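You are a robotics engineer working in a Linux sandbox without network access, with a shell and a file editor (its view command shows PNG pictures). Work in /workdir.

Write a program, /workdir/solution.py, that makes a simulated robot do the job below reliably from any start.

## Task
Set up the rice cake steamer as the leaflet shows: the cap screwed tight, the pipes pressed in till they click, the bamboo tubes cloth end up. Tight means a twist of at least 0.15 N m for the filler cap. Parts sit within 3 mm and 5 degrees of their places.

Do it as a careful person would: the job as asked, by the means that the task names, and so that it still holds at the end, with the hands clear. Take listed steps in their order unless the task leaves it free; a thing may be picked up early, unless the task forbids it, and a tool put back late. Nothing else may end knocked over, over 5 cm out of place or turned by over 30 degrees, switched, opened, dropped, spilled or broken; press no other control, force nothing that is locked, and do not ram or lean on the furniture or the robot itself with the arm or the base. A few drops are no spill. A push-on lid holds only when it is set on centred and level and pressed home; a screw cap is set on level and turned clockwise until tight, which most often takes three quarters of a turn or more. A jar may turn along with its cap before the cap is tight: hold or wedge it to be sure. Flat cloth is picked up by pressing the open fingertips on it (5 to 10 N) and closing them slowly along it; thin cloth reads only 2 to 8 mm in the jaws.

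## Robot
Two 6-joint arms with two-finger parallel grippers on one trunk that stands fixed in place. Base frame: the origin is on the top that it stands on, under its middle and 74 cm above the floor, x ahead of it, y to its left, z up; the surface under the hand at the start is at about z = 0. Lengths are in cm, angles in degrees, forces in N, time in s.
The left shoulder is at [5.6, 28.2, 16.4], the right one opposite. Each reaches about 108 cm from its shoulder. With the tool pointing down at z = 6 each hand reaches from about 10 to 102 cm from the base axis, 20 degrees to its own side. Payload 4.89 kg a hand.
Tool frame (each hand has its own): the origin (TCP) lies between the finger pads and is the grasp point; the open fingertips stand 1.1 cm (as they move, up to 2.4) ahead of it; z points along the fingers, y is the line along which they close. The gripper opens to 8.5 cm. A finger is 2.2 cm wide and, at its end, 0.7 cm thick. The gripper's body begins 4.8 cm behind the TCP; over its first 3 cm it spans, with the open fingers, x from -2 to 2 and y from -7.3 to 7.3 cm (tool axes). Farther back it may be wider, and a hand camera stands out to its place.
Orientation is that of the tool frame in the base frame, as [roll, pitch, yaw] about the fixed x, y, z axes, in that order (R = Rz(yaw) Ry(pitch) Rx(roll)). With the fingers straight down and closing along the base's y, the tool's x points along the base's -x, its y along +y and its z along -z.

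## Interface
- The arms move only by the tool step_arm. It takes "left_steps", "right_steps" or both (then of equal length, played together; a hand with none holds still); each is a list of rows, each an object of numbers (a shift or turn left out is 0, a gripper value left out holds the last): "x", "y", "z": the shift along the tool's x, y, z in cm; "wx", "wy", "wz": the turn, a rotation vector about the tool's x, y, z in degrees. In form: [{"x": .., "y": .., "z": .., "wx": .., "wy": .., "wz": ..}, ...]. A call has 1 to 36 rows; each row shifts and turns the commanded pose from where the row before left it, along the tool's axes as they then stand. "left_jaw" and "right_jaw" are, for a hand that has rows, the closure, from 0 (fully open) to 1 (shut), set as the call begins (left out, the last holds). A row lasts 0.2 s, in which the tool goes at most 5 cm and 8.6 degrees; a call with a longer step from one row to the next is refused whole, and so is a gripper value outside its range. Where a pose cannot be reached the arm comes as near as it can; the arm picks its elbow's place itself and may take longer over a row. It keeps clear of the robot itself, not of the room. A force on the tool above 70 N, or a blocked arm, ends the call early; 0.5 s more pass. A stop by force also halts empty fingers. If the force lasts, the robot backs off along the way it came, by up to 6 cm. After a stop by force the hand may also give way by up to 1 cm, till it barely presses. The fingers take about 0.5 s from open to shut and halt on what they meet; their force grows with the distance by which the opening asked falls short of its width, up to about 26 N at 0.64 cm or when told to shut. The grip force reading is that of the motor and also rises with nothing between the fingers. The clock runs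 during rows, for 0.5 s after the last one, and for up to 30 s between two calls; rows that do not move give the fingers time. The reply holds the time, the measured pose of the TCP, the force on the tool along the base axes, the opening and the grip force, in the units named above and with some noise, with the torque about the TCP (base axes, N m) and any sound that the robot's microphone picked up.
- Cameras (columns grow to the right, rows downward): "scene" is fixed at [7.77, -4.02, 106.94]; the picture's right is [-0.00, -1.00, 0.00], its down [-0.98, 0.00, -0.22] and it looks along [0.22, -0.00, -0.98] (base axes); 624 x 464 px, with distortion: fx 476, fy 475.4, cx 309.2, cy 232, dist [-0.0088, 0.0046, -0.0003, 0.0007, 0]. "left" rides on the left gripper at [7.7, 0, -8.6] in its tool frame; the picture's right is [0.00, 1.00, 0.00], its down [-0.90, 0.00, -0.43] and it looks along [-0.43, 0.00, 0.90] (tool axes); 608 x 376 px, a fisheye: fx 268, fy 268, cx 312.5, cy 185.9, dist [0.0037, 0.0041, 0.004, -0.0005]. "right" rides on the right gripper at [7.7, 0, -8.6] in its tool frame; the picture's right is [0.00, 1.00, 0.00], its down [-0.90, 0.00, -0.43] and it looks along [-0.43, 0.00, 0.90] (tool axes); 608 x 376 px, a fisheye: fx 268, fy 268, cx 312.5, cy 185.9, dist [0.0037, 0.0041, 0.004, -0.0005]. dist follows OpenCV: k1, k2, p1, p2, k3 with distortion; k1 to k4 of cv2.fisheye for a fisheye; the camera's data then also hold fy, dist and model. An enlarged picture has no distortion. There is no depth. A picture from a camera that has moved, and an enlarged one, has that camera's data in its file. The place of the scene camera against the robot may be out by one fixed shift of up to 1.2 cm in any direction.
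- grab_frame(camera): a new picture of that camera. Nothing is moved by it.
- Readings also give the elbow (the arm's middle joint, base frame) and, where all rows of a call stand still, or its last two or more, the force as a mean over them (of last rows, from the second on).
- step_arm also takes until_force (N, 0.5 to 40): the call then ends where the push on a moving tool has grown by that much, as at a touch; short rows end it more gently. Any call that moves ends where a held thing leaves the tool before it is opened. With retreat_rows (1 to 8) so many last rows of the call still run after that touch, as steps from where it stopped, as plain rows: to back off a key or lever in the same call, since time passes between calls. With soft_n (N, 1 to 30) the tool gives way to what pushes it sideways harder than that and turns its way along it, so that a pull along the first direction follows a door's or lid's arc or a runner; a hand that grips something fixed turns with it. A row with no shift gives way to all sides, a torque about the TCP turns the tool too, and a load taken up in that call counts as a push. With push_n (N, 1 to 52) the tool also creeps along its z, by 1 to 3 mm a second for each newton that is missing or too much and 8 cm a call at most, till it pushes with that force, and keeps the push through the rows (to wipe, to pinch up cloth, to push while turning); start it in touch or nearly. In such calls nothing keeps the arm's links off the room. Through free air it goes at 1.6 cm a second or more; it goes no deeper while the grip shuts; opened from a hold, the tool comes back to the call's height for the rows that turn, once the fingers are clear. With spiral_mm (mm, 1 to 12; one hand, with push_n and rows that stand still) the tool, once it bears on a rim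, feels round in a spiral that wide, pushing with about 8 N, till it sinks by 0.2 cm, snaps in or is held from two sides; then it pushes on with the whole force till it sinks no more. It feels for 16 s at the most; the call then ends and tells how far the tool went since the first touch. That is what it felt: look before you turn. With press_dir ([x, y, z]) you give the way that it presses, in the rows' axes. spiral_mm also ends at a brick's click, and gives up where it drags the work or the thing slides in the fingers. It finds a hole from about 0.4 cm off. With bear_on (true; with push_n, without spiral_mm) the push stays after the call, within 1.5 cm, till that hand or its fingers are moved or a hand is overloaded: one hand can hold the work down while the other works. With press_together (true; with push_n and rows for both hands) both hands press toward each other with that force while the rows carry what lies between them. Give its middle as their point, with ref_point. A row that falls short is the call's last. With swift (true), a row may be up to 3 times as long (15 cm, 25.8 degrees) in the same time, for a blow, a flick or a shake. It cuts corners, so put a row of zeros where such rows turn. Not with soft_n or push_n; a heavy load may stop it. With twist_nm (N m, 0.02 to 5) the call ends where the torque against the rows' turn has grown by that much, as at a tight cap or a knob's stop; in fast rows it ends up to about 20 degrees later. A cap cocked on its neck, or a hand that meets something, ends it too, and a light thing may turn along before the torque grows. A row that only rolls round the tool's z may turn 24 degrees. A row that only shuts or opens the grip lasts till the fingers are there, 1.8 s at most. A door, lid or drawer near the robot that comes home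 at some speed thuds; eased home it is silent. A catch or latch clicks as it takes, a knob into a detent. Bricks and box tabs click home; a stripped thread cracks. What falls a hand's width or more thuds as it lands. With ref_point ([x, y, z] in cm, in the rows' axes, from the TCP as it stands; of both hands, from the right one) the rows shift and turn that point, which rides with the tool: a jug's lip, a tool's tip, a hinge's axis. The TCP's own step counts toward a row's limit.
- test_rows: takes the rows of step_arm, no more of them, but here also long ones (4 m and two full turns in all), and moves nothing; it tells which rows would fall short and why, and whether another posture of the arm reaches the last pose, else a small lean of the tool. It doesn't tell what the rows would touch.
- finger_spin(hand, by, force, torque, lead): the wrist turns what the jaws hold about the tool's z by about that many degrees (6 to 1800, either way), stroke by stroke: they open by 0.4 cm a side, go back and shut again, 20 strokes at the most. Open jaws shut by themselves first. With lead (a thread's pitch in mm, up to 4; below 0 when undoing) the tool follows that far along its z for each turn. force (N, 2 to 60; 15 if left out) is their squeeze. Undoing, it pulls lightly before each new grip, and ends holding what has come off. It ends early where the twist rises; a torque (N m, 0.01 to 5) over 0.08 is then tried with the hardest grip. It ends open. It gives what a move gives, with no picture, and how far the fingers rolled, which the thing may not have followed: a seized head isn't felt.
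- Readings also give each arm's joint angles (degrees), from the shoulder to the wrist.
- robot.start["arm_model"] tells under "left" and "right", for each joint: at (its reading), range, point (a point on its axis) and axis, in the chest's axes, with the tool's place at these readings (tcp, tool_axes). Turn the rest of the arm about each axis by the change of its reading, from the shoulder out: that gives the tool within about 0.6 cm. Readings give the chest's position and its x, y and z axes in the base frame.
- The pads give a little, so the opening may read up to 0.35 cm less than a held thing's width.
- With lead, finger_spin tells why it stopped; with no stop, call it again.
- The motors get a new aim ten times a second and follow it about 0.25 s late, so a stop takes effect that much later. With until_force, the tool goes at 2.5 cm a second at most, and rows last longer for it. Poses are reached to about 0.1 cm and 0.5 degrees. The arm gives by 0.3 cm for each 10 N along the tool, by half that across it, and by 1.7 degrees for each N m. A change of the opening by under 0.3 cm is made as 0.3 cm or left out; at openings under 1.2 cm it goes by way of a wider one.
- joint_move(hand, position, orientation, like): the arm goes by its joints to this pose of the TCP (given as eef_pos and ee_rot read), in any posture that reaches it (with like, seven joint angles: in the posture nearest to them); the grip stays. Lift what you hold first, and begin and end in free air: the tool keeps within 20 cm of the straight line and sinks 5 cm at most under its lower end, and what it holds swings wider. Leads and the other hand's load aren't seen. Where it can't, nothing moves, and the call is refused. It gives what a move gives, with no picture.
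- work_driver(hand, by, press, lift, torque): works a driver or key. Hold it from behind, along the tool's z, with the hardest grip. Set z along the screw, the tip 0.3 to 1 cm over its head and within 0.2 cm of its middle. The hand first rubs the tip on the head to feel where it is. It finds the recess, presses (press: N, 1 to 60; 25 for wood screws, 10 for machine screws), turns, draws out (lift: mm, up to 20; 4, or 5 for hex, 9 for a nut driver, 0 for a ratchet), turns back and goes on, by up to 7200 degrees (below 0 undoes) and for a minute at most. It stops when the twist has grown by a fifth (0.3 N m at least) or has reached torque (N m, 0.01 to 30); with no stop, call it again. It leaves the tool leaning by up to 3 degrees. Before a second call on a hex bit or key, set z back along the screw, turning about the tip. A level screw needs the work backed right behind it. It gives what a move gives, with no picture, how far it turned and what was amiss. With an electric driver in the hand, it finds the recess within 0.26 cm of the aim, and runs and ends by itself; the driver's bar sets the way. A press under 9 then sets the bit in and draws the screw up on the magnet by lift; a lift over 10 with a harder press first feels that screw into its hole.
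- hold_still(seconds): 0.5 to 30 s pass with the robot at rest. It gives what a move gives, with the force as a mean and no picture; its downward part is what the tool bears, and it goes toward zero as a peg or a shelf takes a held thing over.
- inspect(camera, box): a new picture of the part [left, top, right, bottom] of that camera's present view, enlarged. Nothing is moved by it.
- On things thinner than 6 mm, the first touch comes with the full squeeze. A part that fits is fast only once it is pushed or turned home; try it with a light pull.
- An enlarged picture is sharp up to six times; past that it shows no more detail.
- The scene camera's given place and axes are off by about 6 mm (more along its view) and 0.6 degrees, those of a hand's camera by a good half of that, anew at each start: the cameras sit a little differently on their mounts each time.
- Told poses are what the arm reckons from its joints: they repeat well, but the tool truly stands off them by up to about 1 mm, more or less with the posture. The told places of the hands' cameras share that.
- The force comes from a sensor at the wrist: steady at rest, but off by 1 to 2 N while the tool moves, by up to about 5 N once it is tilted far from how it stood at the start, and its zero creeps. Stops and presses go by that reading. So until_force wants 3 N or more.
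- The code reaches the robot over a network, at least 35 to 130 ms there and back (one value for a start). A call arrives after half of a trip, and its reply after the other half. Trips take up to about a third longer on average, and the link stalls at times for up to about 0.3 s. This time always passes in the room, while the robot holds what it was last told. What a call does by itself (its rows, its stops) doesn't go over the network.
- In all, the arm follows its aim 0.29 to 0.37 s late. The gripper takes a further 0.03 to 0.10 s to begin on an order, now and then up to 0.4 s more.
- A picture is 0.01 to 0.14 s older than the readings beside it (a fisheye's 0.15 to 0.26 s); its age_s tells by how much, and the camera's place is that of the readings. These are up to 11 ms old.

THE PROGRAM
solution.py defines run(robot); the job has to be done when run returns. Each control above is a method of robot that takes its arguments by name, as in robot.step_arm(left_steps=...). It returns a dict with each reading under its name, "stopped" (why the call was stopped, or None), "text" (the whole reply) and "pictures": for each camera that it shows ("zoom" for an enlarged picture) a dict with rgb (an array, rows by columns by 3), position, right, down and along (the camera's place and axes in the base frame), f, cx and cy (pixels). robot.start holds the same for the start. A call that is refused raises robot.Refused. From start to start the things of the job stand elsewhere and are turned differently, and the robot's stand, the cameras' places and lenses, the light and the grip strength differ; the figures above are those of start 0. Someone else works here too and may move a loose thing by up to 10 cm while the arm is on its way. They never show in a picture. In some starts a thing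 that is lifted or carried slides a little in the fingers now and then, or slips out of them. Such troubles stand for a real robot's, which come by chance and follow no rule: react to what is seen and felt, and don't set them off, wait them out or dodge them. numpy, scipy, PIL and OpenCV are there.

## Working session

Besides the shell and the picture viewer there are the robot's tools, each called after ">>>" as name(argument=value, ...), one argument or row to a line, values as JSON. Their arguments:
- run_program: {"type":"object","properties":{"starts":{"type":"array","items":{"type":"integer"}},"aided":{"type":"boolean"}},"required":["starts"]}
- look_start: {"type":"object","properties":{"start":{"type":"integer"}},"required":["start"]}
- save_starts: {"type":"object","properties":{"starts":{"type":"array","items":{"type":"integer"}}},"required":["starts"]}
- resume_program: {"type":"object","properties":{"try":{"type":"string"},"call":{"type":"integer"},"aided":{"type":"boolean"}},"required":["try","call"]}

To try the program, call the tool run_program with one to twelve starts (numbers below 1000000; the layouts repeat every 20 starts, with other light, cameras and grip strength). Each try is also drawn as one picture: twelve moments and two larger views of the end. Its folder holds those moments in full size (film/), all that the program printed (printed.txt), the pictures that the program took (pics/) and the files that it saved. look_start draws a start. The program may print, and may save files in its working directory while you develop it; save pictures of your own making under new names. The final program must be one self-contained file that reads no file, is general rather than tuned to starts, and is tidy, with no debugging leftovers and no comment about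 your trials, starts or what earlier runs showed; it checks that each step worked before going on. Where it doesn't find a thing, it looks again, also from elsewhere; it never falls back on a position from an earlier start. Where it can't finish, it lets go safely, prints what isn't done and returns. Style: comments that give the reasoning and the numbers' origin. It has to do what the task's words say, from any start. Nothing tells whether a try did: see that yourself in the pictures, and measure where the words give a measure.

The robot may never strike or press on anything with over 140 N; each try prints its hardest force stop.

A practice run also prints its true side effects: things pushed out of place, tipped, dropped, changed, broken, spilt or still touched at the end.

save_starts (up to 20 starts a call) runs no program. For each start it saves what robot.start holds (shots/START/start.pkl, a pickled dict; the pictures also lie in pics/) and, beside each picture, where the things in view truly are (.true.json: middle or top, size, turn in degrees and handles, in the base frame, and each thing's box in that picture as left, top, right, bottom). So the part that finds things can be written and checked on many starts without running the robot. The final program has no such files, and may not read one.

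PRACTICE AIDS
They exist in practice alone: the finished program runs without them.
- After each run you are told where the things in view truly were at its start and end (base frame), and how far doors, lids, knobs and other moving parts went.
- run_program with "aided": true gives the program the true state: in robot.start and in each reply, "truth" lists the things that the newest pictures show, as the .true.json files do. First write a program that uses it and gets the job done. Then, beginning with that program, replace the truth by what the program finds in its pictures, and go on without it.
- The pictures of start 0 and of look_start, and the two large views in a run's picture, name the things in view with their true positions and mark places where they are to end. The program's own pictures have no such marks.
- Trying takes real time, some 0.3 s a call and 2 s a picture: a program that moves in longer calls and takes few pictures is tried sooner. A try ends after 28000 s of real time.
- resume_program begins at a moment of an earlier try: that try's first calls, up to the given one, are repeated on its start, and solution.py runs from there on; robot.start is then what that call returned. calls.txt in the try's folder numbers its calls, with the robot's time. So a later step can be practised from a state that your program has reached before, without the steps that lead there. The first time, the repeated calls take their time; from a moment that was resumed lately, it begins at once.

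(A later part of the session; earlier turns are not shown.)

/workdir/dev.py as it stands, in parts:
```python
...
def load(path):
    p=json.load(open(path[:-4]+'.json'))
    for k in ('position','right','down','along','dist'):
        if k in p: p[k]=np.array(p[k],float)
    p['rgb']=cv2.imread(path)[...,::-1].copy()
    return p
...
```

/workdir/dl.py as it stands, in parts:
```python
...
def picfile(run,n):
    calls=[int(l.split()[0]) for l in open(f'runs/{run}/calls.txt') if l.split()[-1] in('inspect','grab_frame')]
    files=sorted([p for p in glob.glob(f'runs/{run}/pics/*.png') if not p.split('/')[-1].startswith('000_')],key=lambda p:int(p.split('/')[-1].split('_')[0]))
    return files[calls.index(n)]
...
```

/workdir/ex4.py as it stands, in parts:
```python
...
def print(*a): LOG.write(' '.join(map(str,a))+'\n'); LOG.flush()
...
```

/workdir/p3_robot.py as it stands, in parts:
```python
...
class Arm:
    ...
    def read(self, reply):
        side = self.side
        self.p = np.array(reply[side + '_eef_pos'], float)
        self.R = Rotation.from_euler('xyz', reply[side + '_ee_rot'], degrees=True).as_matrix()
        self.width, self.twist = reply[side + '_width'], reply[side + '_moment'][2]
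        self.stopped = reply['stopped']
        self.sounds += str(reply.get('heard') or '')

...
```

```bash
cd /workdir && sed -n 1,420p p3_robot.py
```

```text
# ---------------------------------------------------------------------------------------------
# The arms

class Trouble(Exception):
    """A try went wrong; a fresh look and another try may mend it."""


DOWN = np.diag([-1.0, 1.0, -1.0])       # fingers down, closing along y, camera toward the robot
WIDE = 8.5                              # the jaws' full opening
STILL = [{}] * 2                        # the arm trails its aim, and a picture is 0.26 s old


def down(yaw):
    return turn(yaw * UP) @ DOWN


class Arm:
    """One arm with its camera and what it holds."""

    def __init__(self, robot, side, rest, lookouts):
        self.robot, self.side, self.rest, self.lookouts = robot, side, rest, lookouts
        self.sign = 1 if side == 'left' else -1
        self.mount = np.zeros(6)
        self.kind = self.grasp = None           # the held part's kind, and its pose in the tool
        self.sounds = ''
        self.read(robot.start)
        self.lens = robot.start['pictures'][side]
        self.lens_tool = self.p, self.R

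    def call(self, control, **arguments):
        try:
            return getattr(self.robot, control)(**arguments)
        except self.robot.Refused as refusal:
            raise Trouble(f'{control} was refused ({refusal})') from refusal

    def read(self, reply):
        side = self.side
        self.p = np.array(reply[side + '_eef_pos'], float)
        self.R = Rotation.from_euler('xyz', reply[side + '_ee_rot'], degrees=True).as_matrix()
        self.width, self.twist = reply[side + '_width'], reply[side + '_moment'][2]
        self.stopped = reply['stopped']
        self.sounds += str(reply.get('heard') or '')

    # -- moving

    def step(self, rows, opening=None, **options):
        """Plays rows, 36 to a call, and notices when the held part is gone."""
        if opening is not None:
            options[self.side + '_jaw'] = float(np.clip(1 - opening / WIDE, 0, 1))
        for first in range(0, len(rows), 36):
            options[self.side + '_steps'] = rows[first:first + 36]
            self.read(self.call('step_arm', **options))
            if self.stopped:
                break
        if self.kind and self.width < self.kind.width - 0.7:
            name, self.kind = self.kind.name, None
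            raise Trouble(f'the {name} slipped out of the fingers')

    def rows_through(self, poses, pace):
        """Rows along straight lines. The angles are blended, not the shortest turn taken, so that
        the wrist never passes through its back, where its joint ends."""
        rows, p, R = [], self.p, self.R
        for goal, facing in poses:
            start, end = Rotation.from_matrix([R @ DOWN, facing @ DOWN]).as_euler('xyz', True)
            count = int(max(np.linalg.norm(goal - p) / pace, np.abs(end - start).sum() / 8)) + 1
            shift = (goal - p) / count
            for angles in np.linspace(start, end, count + 1)[1:]:
                after = Rotation.from_euler('xyz', angles, degrees=True).as_matrix() @ DOWN
                values = map(float, [*R.T @ shift, *turn_between(R, after)])
                rows.append(dict(zip(('x', 'y', 'z', 'wx', 'wy', 'wz'), values)))
                R = after
            p = goal
        return rows

    def reaches(self, p, R):
        rows = {self.side + '_steps': self.rows_through([(p, R)], 10)}
        return 'fall short' not in self.call('test_rows', **rows)['text']

    def go(self, *poses, opening=None, pace=3.0):
        """Moves through free air, and makes sure that it arrived."""
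        goal, facing = poses[-1]
        for _ in range(2):
            self.step(self.rows_through(poses, pace) + STILL, opening)
            if self.stopped:
                self.step(STILL)
                break
            if max(np.linalg.norm(self.p - goal) / 0.5,
                   np.linalg.norm(turn_between(self.R, facing)) / 3) < 1:
                return
            poses = poses[-1:]
        raise Trouble(f'the {self.side} hand fell short of {np.round(goal)}')

    def go_exactly(self, p, R):
        """Poses are reached to about 0.1 cm and half a degree. What that leaves over at the held
        part's foot is read and made up for by shifts alone, as each turn brings a new error."""
        self.descend(p, R)
        foot = self.grasp.p if self.kind else CENTRE
        for _ in range(3):
            left_over = p + R @ foot - self.p - self.R @ foot
            if apart(left_over, CENTRE) < 0.05:
                return
            self.go((self.p + 0.7 * left_over * [1, 1, 0], self.R))

    def feel(self, p, R, force, pace=0.45):
        """Moves to a pose unless it meets something; tells whether it did."""
        self.step(self.rows_through([(p, R)], pace), until_force=force)
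        met = bool(self.stopped)
        self.step(STILL)
        return met

    def descend(self, p, R):
        """Moves where the way should be free, but things are near."""
        if self.feel(p, R, 6):
            raise Trouble(f'something was in the way of the {self.side} hand')

    def held_back(self):
        """Whether the held part withstands a pull. It is slow and light: the boiler weighs 8 N."""
        return self.feel(self.p + 0.8 * UP, self.R, 4, pace=0.1)

    def travel(self, p, R, height, opening=None):
        """Up to a safe height, across, and down."""
        height = max(height, p[2])
        rise = (at_height(self.p, max(height, self.p[2])), self.R)
        self.go(rise, (at_height(p, height), R), opening=opening)
        if height > p[2]:
            self.descend(p, R)

    def press(self, force, rows=({},) * 4, **options):
        """Pushes straight down while the rows run."""
        self.step(list(rows), push_n=force, press_dir=(self.R.T @ -UP).tolist(), **options)

    def sink(self, force, lowest):
        """Pushes till the hand goes no deeper, or is lower than any seat would let it."""
        for _ in range(8):
            before = self.p[2]
            self.press(force)
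            if before - self.p[2] < 0.06 or self.p[2] < lowest:
                return

    # -- holding

    def jaws(self, opening):
        self.step([{}] * 4, opening)

    def take(self, kind, part):
        self.kind = kind
        self.grasp = kind.body((part.p - self.p) @ self.R, self.R.T @ part.R)

    def shut_on(self, kind, part):
        self.jaws(0)
        if abs(self.width - kind.width) > 0.35:
            raise Trouble(f'the jaws read {self.width} cm, which is not the {kind.name}')
        self.take(kind, part)
        # The jaws centre it and square it.
        axis = self.grasp.R[:, 2]
        self.grasp = kind.body(self.grasp.p * [1, 0, 1], swing(axis, axis * [1, 0, 1]) @ self.grasp.R)

    def let_go(self):
        self.kind = None
        self.jaws(self.width + 1.4)

    def holds_across(self):
        return self.grasp.tilt() < 140

    def held(self):
        return self.kind.body(self.p + self.R @ self.grasp.p, self.R @ self.grasp.R)

    def pose_for(self, foot, yaw):
        """The tool pose that has the held part upright with its foot at this point."""
        R = down(yaw)
        R = swing(R @ self.grasp.R[:, 2], UP) @ R
        return foot - R @ self.grasp.p, R

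    # -- looking

    def view_of(self, picture):
        return View(picture, self.mount, [Gripper(self.p, self.R, self.width)])

    def frame(self):
        return self.view_of(self.call('grab_frame', camera=self.side)['pictures'][self.side])

    def zoom(self, *bodies, margin):
        """An enlarged picture of the place of these bodies, with a margin in cm."""
        p, R = self.lens_tool
        carried = self.R @ R.T
        lens = {**self.lens, 'position': self.p + carried @ (self.lens['position'] - p),
                **{k: carried @ self.lens[k] for k in ('right', 'down', 'along')}}
        view = View(lens, self.mount)
        pts = np.vstack([body.edges(view.eye)[0] for body in bodies])
        uv, pad = view.project(pts), margin * view.scale(pts.mean(0))
        size = np.array(view.rgb.shape[1::-1])
        low = np.clip(uv.min(0) - pad, 0, size - 60)
        high = np.clip(uv.max(0) + pad, low + 60, size)
        reply = self.call('inspect', camera=self.side, box=[int(v) for v in (*low, *high)])
        return self.view_of(reply['pictures']['zoom'])


# ---------------------------------------------------------------------------------------------
# The job

SURE = 0.4          # a clear view of a thing scores 0.5 to 0.8, chance 0.35 at the most
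LIKELY = 0.3        # enough for a thing that is expected there and half hidden by the fingers
TRIES = 6
ACROSS = 65         # between the hand and a part that it took up lying
LEAFLET = 17        # it stands at least this far beyond the boiler's middle
NEAREST = 28        # at a smaller x the hand would pass too close to its arm's base
CAP_YAW = 85        # from here the wrist has 200 degrees of clockwise travel
HEIGHT_DOUBT = np.linspace(-1.2, 1.2, 7)[:, None] * UP      # of a camera not yet calibrated


class Job:
    def __init__(self, robot):
        # Each arm rests out of the other's way; its lookouts lie high over its side of the table.
        self.left = Arm(robot, 'left', (30, 45, 38), [
            (33, 22, 36), (35, 38, 31), (30, 6, 34), (42, 22, 38), (26, 25, 31)])
        self.right = Arm(robot, 'right', (30, -48, 38), [
            (33, -35, 36), (35, -20, 33), (30, -48, 33), (42, -35, 38), (27, -33, 33)])
        self.boiler = None
        self.fitted = []            # the pieces that have been put on the boiler
        self.loose = []             # parts last seen standing about
        self.kind = self.offset = None      # the part in work, and where on the lid it belongs;
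        self.origin = None          # the tool pose in which it was picked up;
        self.at_joint = False       # whether the hand has it in its joint;
        self.fastened = False       # whether it has been pushed or screwed home there

    def safe_height(self, arm):
        """A TCP height at which fingers and load clear the kit by 2 cm."""
        top = max([TRAY_Z + TUBE.shape.height] + [o[2] + s.height for s, o in self.fitted])
        return top + 2 + max(np.linalg.norm(arm.grasp.p) if arm.kind else 0, FINGERTIPS)

    def visit(self, arm, p, R, opening=None):
        arm.travel(np.array(p, float), R, self.safe_height(arm), opening)

    def park(self, arm):
        self.visit(arm, arm.rest, DOWN, WIDE)

    # -- the boiler

    def note_boiler(self, found):
        """It stands on the table, so only its place and its turn are kept."""
        R = turn(bearing(found.R[:, 0]) * UP)
        self.boiler = Body(BARE_BOILER + self.fitted, at_height(found.p, 0), R)

    def seated(self, boiler=None):
        """The part in work as it is to sit."""
        boiler = boiler or self.boiler
        return self.kind.body(boiler.p + boiler.R @ at_height(self.offset, self.kind.seat))

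    def boiler_view(self, arm, yaw=0, height=21, aside=(0, 0), margin=2):
        """A picture of the whole lid from this height above it, past the fingers."""
        R = down(yaw)
        z = max(LID_Z + height, self.safe_height(arm))
        self.visit(arm, at_height(self.boiler.p + R @ [*aside, 0], z), R, None if arm.kind else WIDE)
        view = arm.zoom(self.boiler, margin=margin)
        view.screens += [arm.held()] if arm.kind else []
        view.screens += [self.seated()] if self.kind else []        # it may be there by now
        return view

    def find_boiler(self, arm):
        """Seeks the lid's rim all over the table, then tries each turn of the three sockets."""
        rim = Body([(Shape([LID.rims[-1]]), CENTRE)], CENTRE)
        places = TABLE[::2, ::2].reshape(-1, 3) * [1, 1, 0]
        earlier = self.boiler or rim
        for lookout in sorted(arm.lookouts, key=lambda p: abs(p[1])):
            self.visit(arm, at_height(lookout, max(lookout[2], self.safe_height(arm))), DOWN)
            view = arm.frame()
            pts, tangents = rim.edges(view.eye)
            place = places[view.support(pts[::2] + places[:, None], tangents[::2], 0.3).argmax()]
            self.note_boiler(earlier.moved(place - earlier.p))
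            view = self.boiler_view(arm, aside=(-4, 0))
            lid = search([view], [rim.moved(place + z) for z in HEIGHT_DOUBT], grid(2.1, 0.15), 0.1)
            found = pin_down_boiler(view, self.boiler.moved(lid.p - place), 0.3, range(-60, 60, 2))
            if found.score > SURE:
                return self.note_boiler(found)
        raise Trouble('the boiler is not to be seen')

    def calibrate(self, arm):
        """The camera sits up to 1 cm off its told place, more than the joints forgive. Seen with
        the wrist turned three ways, the boiler only stays put for the right mount."""
        self.find_boiler(arm)
        views, seeds = [], []
        for yaw, height, aside in ((0, 18, (-4, 0)), (-75, 13, (-4, 3)), (75, 13, (-4, -3))):
            view = self.boiler_view(arm, yaw, height, aside, margin=1.5)
            rough = search([view], [self.boiler.moved(z) for z in HEIGHT_DOUBT], grid(2.1, 0.15), 0.1)
            views.append(view)
            seeds.append(fit([view], rough, (0.5, 0.5, 0.5, 0.5, 0.5, 2), pivot=LID_Z)[0])
        found, mount = fit(views, self.boiler, (1, 1, 0, 0, 0, 5), seeds=seeds,
                           mount_play=(0.3, 0.3, 0.5, 0.4, 0.4, 0.4))
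        if min(borne_out([view], found).score for view in views) < SURE + 0.04:
            raise Trouble('the pictures of the boiler disagree')
        arm.mount = mount
        self.note_boiler(found)

    def survey(self, arm, yaw=0):
        """Looks where the boiler stands now. Only a view of all three sockets tells its turn."""
        for _ in range(2):
            view = self.boiler_view(arm, yaw)
            found = pin_down_boiler(view, self.boiler, 0.9, range(-14, 15, 2))
            if found.score > SURE:
                return self.note_boiler(found)
            self.find_boiler(arm)
        raise Trouble('the boiler cannot be made out')

    # -- picking up

    def lookout_view(self, arm, lookout):
        self.visit(arm, lookout, DOWN, WIDE)
        view = arm.frame()
        view.screens.append(self.boiler)
        return view

    def find_standing(self, arm, kind):
        """A guess only counts once a close picture bears it out."""
        for lookout in arm.lookouts:
            view = self.lookout_view(arm, lookout)
            seen = {k: [g for g in guesses(view, k) if apart(g.p, self.boiler.p) > 10] for k in KINDS}
            self.loose = [g for k in KINDS for g in seen[k] if g.score > LIKELY]
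            for guess in seen[kind][:5]:
                part = pin_down(arm.zoom(guess, margin=2.5), guess, 1.5)
                if part.score > SURE + 0.05:
                    return part
        return None

    def find_near(self, arm, kind, place, shifts):
        """A part that has come to rest in any way at one of these shifts from the place."""
        extent = circle(shifts.max() + 0.7 * kind.shape.height, place + 1.5 * UP)
        over = (max(place[0], NEAREST), place[1], max(place[2] + 17, self.safe_height(arm)))
        views = []
        for yaw in (-70, 70, 0):
            self.visit(arm, over, down(yaw), WIDE)
            views.append(arm.zoom(extent, margin=0))
        part = pin_down_fallen(views, kind, place, shifts)
        return part if part.score > LIKELY + 0.03 else None

    def find_on_lid(self, arm, kind):
        shifts = grid(8, 0.2)
        for _, offset in BARE_BOILER:
            shifts = shifts[np.linalg.norm(shifts - self.boiler.R @ offset, axis=1) > 1.7]
        return self.find_near(arm, kind, at_height(self.boiler.p, LID_Z), shifts)

    def find_fallen(self, arm, kind):
        """Visits the patches of the part's colour round the boiler and on this arm's side."""
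        visited = []
        for lookout in arm.lookouts:
            view = self.lookout_view(arm, lookout)
            spots = patches(view, kind)
            x, y, _ = spots.T
            ours = (x < self.boiler.p[0] + LEAFLET) & ((y - self.boiler.p[1]) * arm.sign > -12)
            for spot in spots[view.shows(spots) & ours & (np.abs(y) < 50)][:10]:
                if all(apart(spot, seen) > 2 for seen in visited):
                    visited.append(spot)
                    part = self.find_near(arm, kind, at_height(spot, TRAY_Z / 2), grid(2.4, 0.15))
                    if part:
                        return part
        return None

    def room(self, p, R, opening, part):
        """By how much the hand at this pose clears the other things; 1.5 cm is plenty."""
        handles = circle(12.1, at_height(self.boiler.p, 7.3))       # on any side
        things = [self.boiler, handles] + [b for b in self.loose if apart(b.p, part.p) > 2]
        pts = np.vstack([thing.edges(p)[0] for thing in things])
        pts = pts[np.hypot(*(pts - part.p)[:, :2].T) > 2.2]
        for margin in (1.5, 1.0, 0.5, 0.1):
            near = pts + margin * np.array([heading(a) for a in range(0, 360, 45)])[:, None]
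            camera = (np.abs((near - p) @ R - [7.7, 0, -14]) < [4, 4, 8.5]).all(-1)
            if not (Gripper(p, R, opening).contains(near) | camera).any():
                return margin
        return 0

    def check_again(self, arm, kind, part):
        view = arm.zoom(part, margin=1.2)
        view.screens.append(self.boiler)
        found = pin_down(view, part, 0.8)
        if found.score < LIKELY:
            raise Trouble(f'the {kind.name} is no longer where it was')
        return found

    def grip(self, arm, kind, part, yaws):
        """Takes hold of a part from above. It is looked at from over it and again between the
        open fingers, as it may be moved at any time till they shut."""
        opening = 2 * kind.shape.radius + 1.8
        holds = [swing(UP, part.R[:, 2]) @ down(yaw) for yaw in yaws]
        holds.sort(key=lambda R: round(abs(R[2, 1]), 1))        # fingertips level, if it leans
        R = max(holds, key=lambda R: self.room(part.point(kind.grip), R, opening, part))
        over = kind.shape.height + FINGERTIPS + 1.5
        self.visit(arm, part.point(over), R, opening)
        part = self.check_again(arm, kind, part)
        arm.go((part.point(over), R), pace=1.0)
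        arm.descend(part.point(kind.grip), R)
        part = self.check_again(arm, kind, part)
        if np.linalg.norm(arm.p - part.point(kind.grip)) > 0.12:
            arm.descend(part.point(kind.grip), R)
        arm.shut_on(kind, part)
        self.origin = arm.p, arm.R

    def grip_lying(self, arm, kind, part):
        """Takes hold of a lying part with the camera on the side of its top, and the hand leaning
        that way, so that both are clear of the lid once the part is upright."""
        opening = 2 * kind.shape.radius + 1.8

        def leaning():
            top = bearing(part.R[:, 2])
            return turn((part.tilt() - ACROSS) * heading(top + 90)) @ down(top + 180)

        def shut(R):
            p = kind.across(part, R)
            self.visit(arm, p - 5.5 * R[:, 2], R, opening)
            arm.descend(p, R)
            arm.shut_on(kind, part)
            self.origin = arm.p, arm.R

        top, hold = bearing(part.R[:, 2]), (kind.across(part, leaning()), leaning())
        if not (arm.reaches(*hold) and self.room(*hold, opening, part)):
            # The wrist cannot turn that far, or lacks the room: the part is first laid with its
            # top to the side, away from the boiler.
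            yaw, p = wrap(top, 180), part.point(kind.mark)
            shut(down(yaw))
            R = down(yaw - top + np.copysign(90, p[1] - self.boiler.p[1]))
```

```bash
cd /workdir && sed -n 420,680p p3_robot.py; echo ------; cat devtail.py; echo ------; cat ex11.py; echo -----; cat ex9.py; echo ----; cat lg.sh; ls runs | tail -30
```

```text
            R = down(yaw - top + np.copysign(90, p[1] - self.boiler.p[1]))
            p = p + R @ arm.R.T @ (arm.p - p)
            self.visit(arm, p + UP, R)
            arm.feel(p - 0.5 * UP, R, 4, pace=0.15)
            part = arm.held()
            arm.let_go()
        shut(leaning())

    def pick(self, arm, kind):
        part = self.origin and self.find_on_lid(arm, kind)      # if it was lost on the way
        for find in (self.find_standing, self.find_fallen, self.find_on_lid):
            part = part or find(arm, kind)
        if not part:
            raise Trouble(f'no loose {kind.name} is to be seen')
        if part.tilt() < 45:
            self.grip(arm, kind, part, (0, 20, -20, 40, -40, 60, -60, 80, -80))
        else:
            self.grip_lying(arm, kind, part)
        arm.go((arm.p + 2.5 * UP, arm.R), pace=0.8)     # gently out of its collar or off its peg

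    # -- putting on

    def look_at_held(self, arm):
        """Finds how the part lies in the fingers now. Between flat pads it can only slide in
        their plane and turn about the line along which they close."""
        kind, part = arm.kind, arm.held()
        view = arm.zoom(part, part.moved(-1.5 * UP), margin=0.8)
        view.screens.append(self.boiler)
        pinch = min(kind.grip, kind.shape.height - 0.5)
        slides = 0.07 * np.array([(x, 0, z) for x in range(-7, 8) for z in range(-20, 50)]) @ arm.R.T
        found = fit([view], part, (0.04, 0.06, 0.15, 0.3, 0.7, 0), arm.R, pinch)[0]
        for turns, doubtful in (((0, -2, 2, -4, 4), 0.65), (np.r_[-30:-5:3, 6:31:3], 0.42)):
            if found.score < doubtful:
                tipped = [part.moved(R=turn(a * arm.R[:, 1])) for a in turns]
                tipped = [b.moved(part.point(pinch) - b.point(pinch)) for b in tipped]
                rough = search([view], tipped, slides, 0.05)
                other = fit([view], rough, (0.08, 0.06, 0.15, 0.3, 1.5, 0), arm.R, pinch)[0]
                if other.evidence > found.evidence + 0.12 * abs(found.evidence):
                    found = other
        if found.score < LIKELY:
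            raise Trouble(f'the {kind.name} cannot be made out in the fingers')
        arm.take(kind, found)
        view.screens[-1] = found
        return view

    def compare(self, arm):
        """How far the held part's foot is from its seat. Both come from the same camera at the
        same moment, so what errors the camera and the arm have left drop out."""
        close = self.look_at_held(arm)
        view = arm.zoom(self.boiler, margin=0.8)
        view.screens.append(arm.held())
        rough = search([view], [self.boiler], grid(0.7, 0.1), 0.08)
        boiler = fit([view, close], rough, (0.2, 0.2, 0.08, 0.2, 0.2, 0.7), pivot=LID_Z)[0]
        if boiler.score < LIKELY:
            raise Trouble('the boiler is not where it was')
        return arm.held().p - self.seated(boiler).p

    def line_up(self, arm, yaw):
        """Brings the held part upright to just over its joint, looking again as it nears."""
        kind, seat = arm.kind, self.seated().p

        def over(gap):
            return arm.pose_for(seat + (kind.entry - kind.seat + gap) * UP, yaw)

        self.visit(arm, *over(4))
        for look in range(5):
            miss = self.compare(arm)
            seat = arm.held().p - miss
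            if look and apart(miss, CENTRE) < 0.3 and arm.held().tilt() < 2:
                return arm.go_exactly(*over(0.45))
            arm.descend(*over(1.6))
        raise Trouble(f'the {kind.name} would not line up')

    def lower(self, arm, within):
        """Lowers the part till its foot is within so much of the seat. If a rim holds it up,
        the hand feels round for the way in."""
        home = arm.p + (arm.kind.seat - arm.held().p[2]) * UP
        arm.feel(home, arm.R, 4)
        arm.sink(6, home[2] - 0.6)
        miss = self.compare(arm)
        if miss[2] > within and apart(miss, CENTRE) < 0.5:
            arm.press(8, spiral_mm=2.5)
            miss = self.compare(arm)
        if miss[2] > within or apart(miss, CENTRE) > 0.7 or arm.held().tilt() > 5:
            raise Trouble(f'the {arm.kind.name} did not go in')

    @staticmethod
    def regrip(arm, part, yaw):
        """Takes a new hold of a part that stands in its joint."""
        kind = arm.kind
        arm.let_go()
        arm.go((at_height(arm.p, max(arm.p[2], part.p[2] + kind.grip + 0.2)), down(yaw)))
        arm.go_exactly(part.point(kind.grip), down(yaw))
        arm.shut_on(kind, part)

    @staticmethod
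    def click_home(arm):
        """Push fits take up to 30 N. Without a click, a light pull tells whether it holds."""
        for force in (22, 34):
            if 'snap' not in arm.sounds:
                arm.press(force, [{}] * 6)
        if 'snap' not in arm.sounds and not arm.held_back():
            raise Trouble('the pipe did not click home')

    def screw_tight(self, arm):
        """Turns the cap in strokes till the twist rises, then by small steps to twice the twist
        asked for. Pressing with 12 N keeps the boiler from turning along up to 0.45 N m; a much
        harder push would drive the cap up between the pads."""
        rising = False
        for _ in range(9):
            start, twists = arm.held().p, []
            if not rising:
                arm.press(10, [{'wz': 8.0}] * 25, twist_nm=0.1)
                rising = bool(arm.stopped)
            while rising and len(twists) < 13 and sum(t > 0.28 for t in twists) < 2:
                arm.press(12, [{'wz': 1.5}] * 2 + [{}] * 3)
                twists.append(arm.twist)
            if sum(t > 0.21 for t in twists) >= 2:
                return
            rising = sum(t > 0.1 for t in twists[-3:]) >= 2
            # An offset of the hand runs round in a stroke, so the axis is the mean of both ends;
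            # the thread's pitch of 3 mm has drawn the cap down.
            foot = at_height((start + arm.held().p) / 2, max(CAP.seat, start[2] - 0.17))
            self.regrip(arm, CAP.body(foot), CAP_YAW)
        raise Trouble('the cap does not come tight')

    def examine(self, arm):
        """The part at the joint, if there is one, and whether it sits right. In a single picture
        the empty joint's rims can pass for it, so more are added while anything is amiss."""
        views = []
        for yaw in (0, -50, 50):
            self.survey(arm, yaw)
            seated = self.seated()
            views.append(arm.zoom(seated, margin=2))
            views[-1].screens.append(self.boiler)
            heights = np.arange(0, self.kind.entry - self.kind.seat + 0.3, 0.2)
            rough = search(views, [seated.moved(z * UP) for z in heights], grid(0.5, 0.1), 0.08)
            part = borne_out(views, fit(views, rough, (0.2, 0.2, 0.2, 2, 2, 0))[0])
            if part.score > SURE + 0.06 and part.tilt() < 4.5:
                if np.linalg.norm(part.p - seated.p) < 0.3:
                    return part, True
        return part if part.score > SURE else None, False

    def put_on(self, arm, yaw):
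        """Brings the held part into its joint, fastens it and takes the hand away."""
        kind = self.kind
        if arm.holds_across():
            # The hand lies to the side on which the joint is, clear of the cap and the leaflet.
            offset = self.boiler.R @ self.offset
            yaw = bearing(offset / 15 + [0, np.sign(offset[1]) or arm.sign, 0])
        if not self.at_joint:
            arm.sounds, self.fastened = '', False
            self.line_up(arm, yaw)
            self.at_joint = True
        # The cap starts its thread 0.7 cm above its seat; a pipe rests on its catch.
        self.lower(arm, {CAP: 1.0, PIPE: 0.6}.get(kind, 0.22))
        # A part that is held across, or has slid to the fingertips, first needs a new hold.
        if not arm.holds_across() and arm.grasp.p[2] < kind.grip + 0.7:
            if kind is CAP:
                self.screw_tight(arm)
            if kind is PIPE:
                self.click_home(arm)
            self.fastened = True
        arm.let_go()
        arm.go((at_height(arm.p, kind.seat + kind.shape.height + FINGERTIPS + 1), arm.R), pace=1.0)

    def install(self, arm, kind, offset):
        """Works on one joint, from wherever an earlier try has left it, till it sits right."""
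        self.kind, self.offset = kind, offset
        # The fingers close along the ring of sockets, where they meet neither cap nor neighbours.
        yaw = wrap(bearing(self.boiler.R @ offset), 180) if offset.any() else CAP_YAW * (kind is CAP)
        if arm.kind:
            self.survey(arm)
        for _ in range(4):
            if self.origin and not arm.kind:
                part, right = self.examine(arm)
                if right and (self.fastened or kind in (SIEVE, TUBE)):
                    self.fitted.append((kind.shape, at_height(offset, kind.seat)))
                    self.origin, self.at_joint, self.fastened = None, False, False
                    return self.note_boiler(self.boiler)
                if part:
                    self.grip(arm, kind, part, [yaw])
                self.at_joint = bool(part) and (right or arm.held_back())
            if not arm.kind:
                self.pick(arm, kind)
            self.put_on(arm, yaw)
        raise Trouble(f'the {kind.name} does not sit right')

    # -- the whole

    def back_off(self, arm):
        """Straight up. A part that is fast in its joint is let go, or the boiler would come too."""
        if arm.kind and self.at_joint:
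            self.at_joint = arm.held_back()
            if self.at_joint:
                arm.let_go()
        if not arm.kind:
            arm.jaws(max(arm.width + 1, 3))
        arm.go((at_height(arm.p, max(arm.p[2], self.safe_height(arm))), arm.R), pace=1.0)

    def attempt(self, action, arm, *details):
        """Tries a step till it works."""
        for tried in range(TRIES):
            try:
                if tried:
                    self.back_off(arm)
                return action(arm, *details)
            except Trouble as trouble:
                if tried == TRIES - 1:
                    raise
                print(f'{trouble}; trying again')

    def withdraw(self, arm):
        """Sets down what the hand holds where it was picked up, and takes the hand clear."""
        self.back_off(arm)
        if arm.kind:
            p, R = self.origin
            self.visit(arm, p + 4 * UP, R)
            arm.feel(p, R, 4)
            arm.let_go()
        self.park(arm)


def run(robot):
    job = Job(robot)
    left, right = job.left, job.right
    # The leaflet's order. Each arm fetches the parts from the tray on its own side.
    steps = [(left, SIEVE, CENTRE), (left, CAP, CENTRE)]
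    steps += [(left, PIPE, socket) for socket in SOCKETS]
    steps += [(right, TUBE, SOCKETS[i]) for i in (1, 0, 2)]
    arm = right
    try:
        for arm in (left, right):
            job.attempt(job.park, arm)
        job.attempt(job.calibrate, right)
        job.attempt(job.park, right)
        arm = left
        job.attempt(job.calibrate, left)
        while steps:
            if steps[0][0] is not arm:
                job.attempt(job.park, arm)
            arm = steps[0][0]
            job.attempt(job.install, *steps[0])
            steps.pop(0)
        print('The steamer is set up.')
    except Trouble as trouble:
        print(f'Stopping: {trouble}. Not fitted:', ', '.join(kind.name for _, kind, _ in steps))
    try:
        job.attempt(job.withdraw, arm)
    except Trouble as trouble:
        print(f'The hand could not be taken clear: {trouble}')
------


# ---- development only
import functools, traceback, json, sys
_REC = []
np.set_printoptions(precision=2, suppress=True, linewidth=250)
_LOG = open('log.txt', 'w'); _T = {'truth': [], 'n': 0, 't': 0}
_NM = {'sieve': 'filler sieve', 'cap': 'filler cap', 'pipe': 'steam pipe', 'tube': 'bamboo tube'}
def _log(*a): _LOG.write(f"[{_T['n']}] " + ' '.join(map(str, a)) + '\n'); _LOG.flush()
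def _tr(body):
    if not _T['truth']: return ''
    if len(body.pieces) > 1:
        t = [t for t in _T['truth'] if t['name'] == 'tin boiler']
        return f"err {body.p - at_height(t[0]['centre'], 0)} yawerr {wrap(bearing(body.R[:, 0]) - t[0]['yaw'] - 90, 120):.1f} tyaw {t[0]['yaw']}" if t else 'no truth'
    k = [k for k in KINDS if k.shape is body.pieces[0][0]][0]; c = body.point(k.shape.height / 2)
    t = sorted([t for t in _T['truth'] if t['name'] == _NM[k.name]], key=lambda t: np.linalg.norm(c - t['centre']))
    return f"{k.name} err {c - t[0]['centre']} ttilt {t[0]['tilt']} tfoot {t[0]['foot_top_z'][0]} tyaw {t[0]['yaw']}" if t else k.name + ' no truth'
def _b(b): return f"p {b.p} tilt {b.tilt():.1f} sc {b.score:.2f} ev {b.evidence:.0f} {_tr(b)}"
class _Robot:
    def __init__(s, r): s.r = r; s.start = r.start; s.Refused = r.Refused; _T['truth'] = r.start.get('truth')
    def __getattr__(s, name):
        f = getattr(s.r, name)
        def g(**k):
            out = f(**k); _T['n'] += 1
            if out.get('truth'): _T['truth'] = out['truth']
            if name == 'step_arm':
                side = 'left' if 'left_steps' in k else 'right'
                extra = [l[:70] for l in out['text'].split('\n') if not l.startswith(('left', 'right', 'chest', 't:', 'The picture', 'truth'))]
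                o = {a: b for a, b in k.items() if 'steps' not in a and a != 'press_dir'}
                _log('   step', side[0], len(k[side + '_steps']), o, out[side + '_eef_pos'], out[side + '_ee_rot'], 'F', out[side + '_ft_force'], 'Mz', out[side + '_moment'][2], 'w', out[side + '_width'], out[side + '_grasp_force'], extra or '')
            return out
        return g
def _wrapm(cls, name, fmt):
    f = getattr(cls, name) if cls else globals()[name]
    @functools.wraps(f)
    def g(*a, **k):
        try: out = f(*a, **k)
        except Trouble as t: _log('TROUBLE in', name, t); raise
        _log(name, fmt(out, *a)); return out
    if cls: setattr(cls, name, g)
    else: globals()[name] = g
_fit = fit
def fit(views, body, *a, **k):
    out = _fit(views, body, *a, **k); _T['last'] = out[0]
    if len(body.pieces) == 1:
        v = views[0]; g = v.screens[0]; kd = [q.name for q in KINDS if q.shape is body.pieces[0][0]][0]
        _REC.append(dict(n=v.n, kind=kd, caller=sys._getframe(1).f_code.co_name, mount=v.mount.tolist(), gp=g.p.tolist(), gR=g.R.tolist(), gw=g.width, p=out[0].p.tolist(), R=out[0].R.tolist(), score=float(out[0].score),
                         truth=[t for t in _T['truth'] or [] if t['name'] in (_NM[kd], 'tin boiler')]))
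    _log('  fit', len(views), sys._getframe(1).f_code.co_name, f'from sc {body.score:.2f}', _b(out[0])); return out
_vo = Arm.view_of
def _view_of(self, pic):
    v = _vo(self, pic); v.n = _T['n']; v.mount = self.mount.copy(); return v
Arm.view_of = _view_of
_wrapm(Job, 'calibrate', lambda o, j, arm: arm.mount)
for _n in ('find_standing', 'find_near'): _wrapm(Job, _n, lambda o, *a: (_b(o) if o else None, a[3:4]))
_wrapm(Job, 'pick', lambda o, j, arm, *a: f'{arm.kind.name} grasp {arm.grasp.p} {arm.grasp.R[:, 2]}')
_wrapm(Job, 'look_at_held', lambda o, j, arm, *a: f'{arm.kind.name} grasp {arm.grasp.p} axis {np.degrees(arm.grasp.R[:2, 2])} {_b(o.screens[-1])}')
_wrapm(Job, 'compare', lambda o, j, arm, *a: f'{arm.kind.name} {o}')
_wrapm(Job, 'examine', lambda o, j, arm: f'{j.kind.name} right {o[1]} {_b(o[0]) if o[0] else None}')
_wrapm(Job, 'survey', lambda o, j, *a: _b(_T['last']))
_wrapm(Job, 'back_off', lambda o, j, *a: j.at_joint)
_wrapm(Job, 'install', lambda o, j, arm, k, *a: k.name + ' OK')
_run = run
def run(robot):
    try: _run(_Robot(robot))
    except Exception: _log(traceback.format_exc()); raise
    finally: json.dump(_REC, open('rec.json', 'w'))
------
import random
DROP = 'sieve'; STOP = True
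_job_run = _run
class _Done(Exception): pass
def _run(robot):
    rng = random.Random(int(robot.start['pictures']['scene']['rgb'].sum()))
    lu, ins, state = Job.line_up, Job.install, {'done': False}
    def line_up(self, arm, yaw):
        if self.kind.name == DROP and not state['done']:
            state['done'] = True
            goal = self.seated().p; d = goal - arm.p; d[2] = 0
            f = rng.uniform(0.1, 1.0); p = arm.p + f * d + [rng.uniform(-2, 2), rng.uniform(-2, 2), 0]
            z = LID_Z + 8 if apart(p, self.boiler.p) < 22 else 12
            z += self.kind.grip - 4.75
            R = down(rng.uniform(-90, 90)); R = R @ turn([0, rng.choice((-45, 45)), 0])
            self.visit(arm, at_height(p, max(z, 0)), R)
            k = arm.kind; arm.kind = None; arm.jaws(k.width + 2.5); robot.hold_still(seconds=3); arm.kind = k
            _log('DROP', k.name, p); arm.jaws(0)
        return lu(self, arm, yaw)
    def install(self, arm, kind, offset):
        ins(self, arm, kind, offset)
        if STOP and kind.name == DROP and state['done']: raise _Done
    Job.line_up, Job.install = line_up, install
    try: _job_run(robot)
    except _Done: print('done'); robot.grab_frame(camera='scene')
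-----
_job_run = _run
def _run(robot):
    am = {s: {'point': [[6.0, 42.0 if s == 'left' else -42.0, 0]]} for s in ('left', 'right')}
    st = robot.hold_still(seconds=0.5); st['pictures'] = {s: robot.grab_frame(camera=s)['pictures'][s] for s in ('left', 'right')}
    st['arm_model'] = am
    robot.start = st
    _job_run(robot)
----
#!/bin/bash
for d in runs/$1_start*; do echo "== $d"; grep -a -v "  fit \|   step\|calibrate\|survey\|look_at_held" $d/log.txt | cut -c1-${2:-170} | awk '/DROP/{f=1} f' | head -${3:-30}; done
018_start61
018_start63
018_start64
019_start1
019_start18
019_start2
019_start3
019_start4
019_start9
020_start3
021_start1
022_start4
023_start2
024_start18
025_start3
026_start4
027_start18
028_start4
029_start4
030_start4
031_start0
031_start1
031_start2
031_start3
031_start5
031_start6
032_start1
032_start2
032_start3
032_start5
```

```bash
cd /workdir; cat dl.py; cat dv.py; cat dev.py | head -80
```

```text
for f in ('p1_vision.py','p2_kit.py','dv.py'): exec(open(f).read())
import re
def mounts(run):
    L=[np.array(re.search(r'\[([^\]]*)\]\s*$',l).group(1).split(),float) for l in open(f'runs/{run}/log.txt') if re.match(r'\[\d+\] calibrate',l)]
    return dict(right=L[0],left=L[-1])
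def picfile(run,n):
    calls=[int(l.split()[0]) for l in open(f'runs/{run}/calls.txt') if l.split()[-1] in('inspect','grab_frame')]
    files=sorted([p for p in glob.glob(f'runs/{run}/pics/*.png') if not p.split('/')[-1].startswith('000_')],key=lambda p:int(p.split('/')[-1].split('_')[0]))
    return files[calls.index(n)]
def view(run,n,width,side='left'):
    pic=load(picfile(run,n)); return View(pic,mounts(run)[side],[gripper_of(pic,width)])
KN={k.name:k for k in KINDS}
def recs(run): 
    R=json.load(open(f'runs/{run}/rec.json'))
    for r in R: r['run']=run
    return R
def rview(r):
    return View(load(picfile(r['run'],r['n'])),np.array(r['mount']),[Gripper(np.array(r['gp']),np.array(r['gR']),r['gw'])])
def rbody(r):
    b=KN[r['kind']].body(r['p'],r['R']); b.score=r['score']; return b
import pickle,json,glob
from dev import load
from mont import mont
def draw(v,body,im=None,col=(0,255,0),k=1,every=1):
    im=cv2.resize(v.rgb[...,::-1],None,fx=k,fy=k,interpolation=cv2.INTER_CUBIC) if im is None else im
    P,T=v.outline(body)
    for u in (v.project(P[::every])+0.5)*k-0.5: cv2.circle(im,(int(u[0]*8),int(u[1]*8)),7,col,-1,cv2.LINE_AA,3)
    return im
def crop(v,body,im,k=1,pad=15,size=400):
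    P,T=body.edges(v.eye); uv=v.project(P)*k; c=(uv.min(0)+uv.max(0))/2; h=(uv.max(0)-uv.min(0)).max()/2+pad
    M=np.array([[size/2/h,0,size/2-c[0]*size/2/h],[0,size/2/h,size/2-c[1]*size/2/h]])
    return cv2.warpAffine(im,M,(size,size),flags=cv2.INTER_AREA)
def show(v,body,size=400,gain=1.0):
    P,T=body.edges(v.eye); uv=v.project(P); c=(uv.min(0)+uv.max(0))/2; h=(uv.max(0)-uv.min(0)).max()/2*1.12; s=size/2/h
    M=np.array([[s,0,size/2-c[0]*s],[0,s,size/2-c[1]*s]]); im=cv2.warpAffine(np.ascontiguousarray(v.rgb[...,::-1]),M,(size,size),flags=cv2.INTER_CUBIC)
    im=(255*(im/255.)**(1/gain)).astype(np.uint8)
    P,T=v.outline(body)
    if len(P):
      for u in v.project(P)*s+M[:,2]: cv2.circle(im,(int(u[0]*8),int(u[1]*8)),7,(0,255,0),-1,cv2.LINE_AA,3)
    cv2.putText(im,f'{body.score:.2f}',(5,18),0,0.6,(255,255,0),2)
    return im
def gripper_of(pic,width):
    A=np.array([pic['right'],pic['down'],pic['along']]); C=np.array([[0,1,0],[-0.9026,0,-0.4305],[-0.4305,0,0.9026]])
    R=A.T@C; return Gripper(pic['position']-R@[7.7,0,-8.6],R,width)
np.set_printoptions(precision=3,suppress=True,linewidth=200)
import json,cv2,numpy as np
def load(path):
    p=json.load(open(path[:-4]+'.json'))
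    for k in ('position','right','down','along','dist'):
        if k in p: p[k]=np.array(p[k],float)
    p['rgb']=cv2.imread(path)[...,::-1].copy()
    return p
def ray(p,u,v):
    return p['right']*(u-p['cx'])/p['f']+p['down']*(v-p['cy'])/p['f']+p['along']
def onz(p,u,v,z):
    d=ray(p,u,v); return p['position']+d*(z-p['position'][2])/d[2]
def ony(p,u,v,y):
    d=ray(p,u,v); return p['position']+d*(y-p['position'][1])/d[1]
def proj(p,X):
    d=np.asarray(X,float)-p['position']; z=d@p['along']
    return np.stack([p['cx']+p['f']*(d@p['right'])/z,p['cy']+p['f']*(d@p['down'])/z],-1)
def sideview(p,base,rr=2.5,z0=-0.5,z1=6,s=100,gain=1.0):
    base=np.array(base,float); d=base-p['position']; d[2]=0; d/=np.linalg.norm(d); e=np.array([d[1],-d[0],0])
    a=np.arange(-rr,rr,1/s); z=np.arange(z1,z0,-1/s); A,Z=np.meshgrid(a,z)
    uv=proj(p,base+A[...,None]*e+Z[...,None]*[0,0,1]).astype(np.float32)
    im=cv2.remap(p['rgb'],uv[...,0],uv[...,1],cv2.INTER_CUBIC)[...,::-1].copy()
    im=np.clip(im*gain,0,255).astype(np.uint8)
    for k in np.arange(np.ceil(z0*2)/2,z1,0.5):
        y=int((z1-k)*s); cv2.line(im,(0,y),(25,y),(255,255,0),1); cv2.putText(im,f'{k:.1f}',(26,y+4),0,0.4,(255,255,0))
        for j in np.arange(-int(rr*2)/2,rr,0.5): cv2.circle(im,(int((j+rr)*s),y),1,(0,255,0),-1)
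    return im
```

```bash
cd /workdir && grep -a -n "\[13[0-9]\]\|\[14[0-2]\]" runs/032_start2/log.txt | cut -c1-220; cat > t.py <<'E'
exec(open('dl.py').read())
ims=[]
for n in (137,138):
    f=picfile('032_start2',n); print(f); im=cv2.imread(f); print(im.shape, {k:v for k,v in load(f).items() if k!='rgb'})
    ims.append(cv2.resize(im,(600,int(600*im.shape[0]/im.shape[1]))))
h=max(i.shape[0] for i in ims)
cv2.imwrite('view/m.png',np.hstack([np.pad(i,((0,h-i.shape[0]),(0,0),(0,0))) for i in ims]))
E
python3 t.py
```

```text
145:[130]    step l 2 {} [30.47, 30.67, 8.6] [179.8, 14.7, 90.0] F [0.1, -0.7, 0.7] Mz -0.03 w 4.92 0.0 
146:[131]    step l 13 {'until_force': 6} [30.44, 29.27, 3.26] [179.9, 14.7, 90.5] F [0.0, -1.2, 0.9] Mz -0.01 w 4.92 0.0 
147:[132]    step l 2 {} [30.44, 29.28, 3.26] [179.9, 14.7, 90.5] F [0.0, -1.2, 0.8] Mz -0.01 w 4.92 0.2 
148:[133]    step l 4 {'left_jaw': 1.0} [30.42, 29.29, 3.18] [180.0, 14.7, 90.5] F [0.3, -1.5, 1.0] Mz -0.01 w 1.15 30.3 
149:[134]    step l 6 {} [30.41, 29.28, 5.64] [180.0, 14.7, 90.5] F [-0.2, -1.4, 0.6] Mz -0.04 w 1.15 30.6 
150:[134] pick sieve grasp [-3.62  0.    2.68] [ 0.91 -0.   -0.42]
151:[135]    step l 36 {} [35.78, 4.41, 19.36] [179.7, -60.3, -100.7] F [-0.2, -4.9, 0.0] Mz -0.16 w 1.11 31.1 
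152:[136]    step l 4 {} [36.13, 2.86, 19.35] [179.5, -64.9, -89.6] F [-0.4, -6.0, 0.4] Mz -0.07 w 1.11 30.4 
153:[137]   fit 1 look_at_held from sc 0.00 p [36.07  2.1  14.93] tilt 1.0 sc 0.43 ev 22 sieve err [-0.02  0.08  0.03] ttilt 1 tfoot 14.8 tyaw -23.0
154:[137]   fit 1 look_at_held from sc 0.29 p [36.06  2.   14.68] tilt 1.3 sc 0.46 ev 22 sieve err [-0.03 -0.03 -0.22] ttilt 1 tfoot 14.8 tyaw -23.0
155:[137] look_at_held sieve grasp [-3.68  0.04  2.56] axis [52.28 -0.03] p [36.07  2.1  14.93] tilt 1.0 sc 0.43 ev 22 sieve err [-0.02  0.08  0.03] ttilt 1 tfoot 14.8 tyaw -23.0
156:[138]   fit 2 compare from sc 0.00 p [35.5   1.6   0.02] tilt 0.0 sc 0.06 ev -5 err [-0.7  -0.3   0.02] yawerr -0.2 tyaw -93.0
157:[138] TROUBLE in compare the boiler is not where it was
158:[138] TROUBLE in install the boiler is not where it was
159:[139]    step l 3 {} [36.13, 2.86, 19.35] [179.5, -64.9, -89.7] F [-0.2, -6.4, 0.6] Mz -0.09 w 1.11 30.9 
160:[139] back_off False
161:[140]    step l 26 {} [36.16, 1.89, 29.65] [179.9, 0.3, -180.0] F [-0.1, -0.1, 0.0] Mz 0.01 w 1.11 30.4 
162:[141]   fit 1 pin_down_boiler from sc 0.57 p [36.19  2.   -0.02] tilt 0.1 sc 0.60 ev 248 err [-0.01  0.1  -0.02] yawerr -0.1 tyaw -93.0
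163:[141] survey p [36.19  2.   -0.02] tilt 0.1 sc 0.60 ev 248 err [-0.01  0.1  -0.02] yawerr -0.1 tyaw -93.0
164:[142]    step l 23 {} [36.21, 2.84, 19.25] [180.0, -66.0, -89.9] F [-0.5, -5.8, 0.1] Mz -0.01 w 1.11 30.8 
runs/032_start2/pics/164_zoom.png
(608, 608, 3) {'position': array([36.14,  7.4 , 30.  ]), 'right': array([-1.   ,  0.002,  0.004]), 'down': array([-0.001,  0.773, -0.634]), 'along': array([-0.004, -0.634, -0.773]), 'f': 1537.7, 'cx': 303.8, 'cy': -173.9, 'age_s': 0.221}
runs/032_start2/pics/165_zoom.png
(608, 608, 3) {'position': array([36.14,  7.4 , 30.  ]), 'right': array([-1.   ,  0.002,  0.004]), 'down': array([-0.001,  0.773, -0.634]), 'along': array([-0.004, -0.634, -0.773]), 'f': 532.3, 'cx': 311.5, 'cy': 41.9, 'age_s': 0.221}
```

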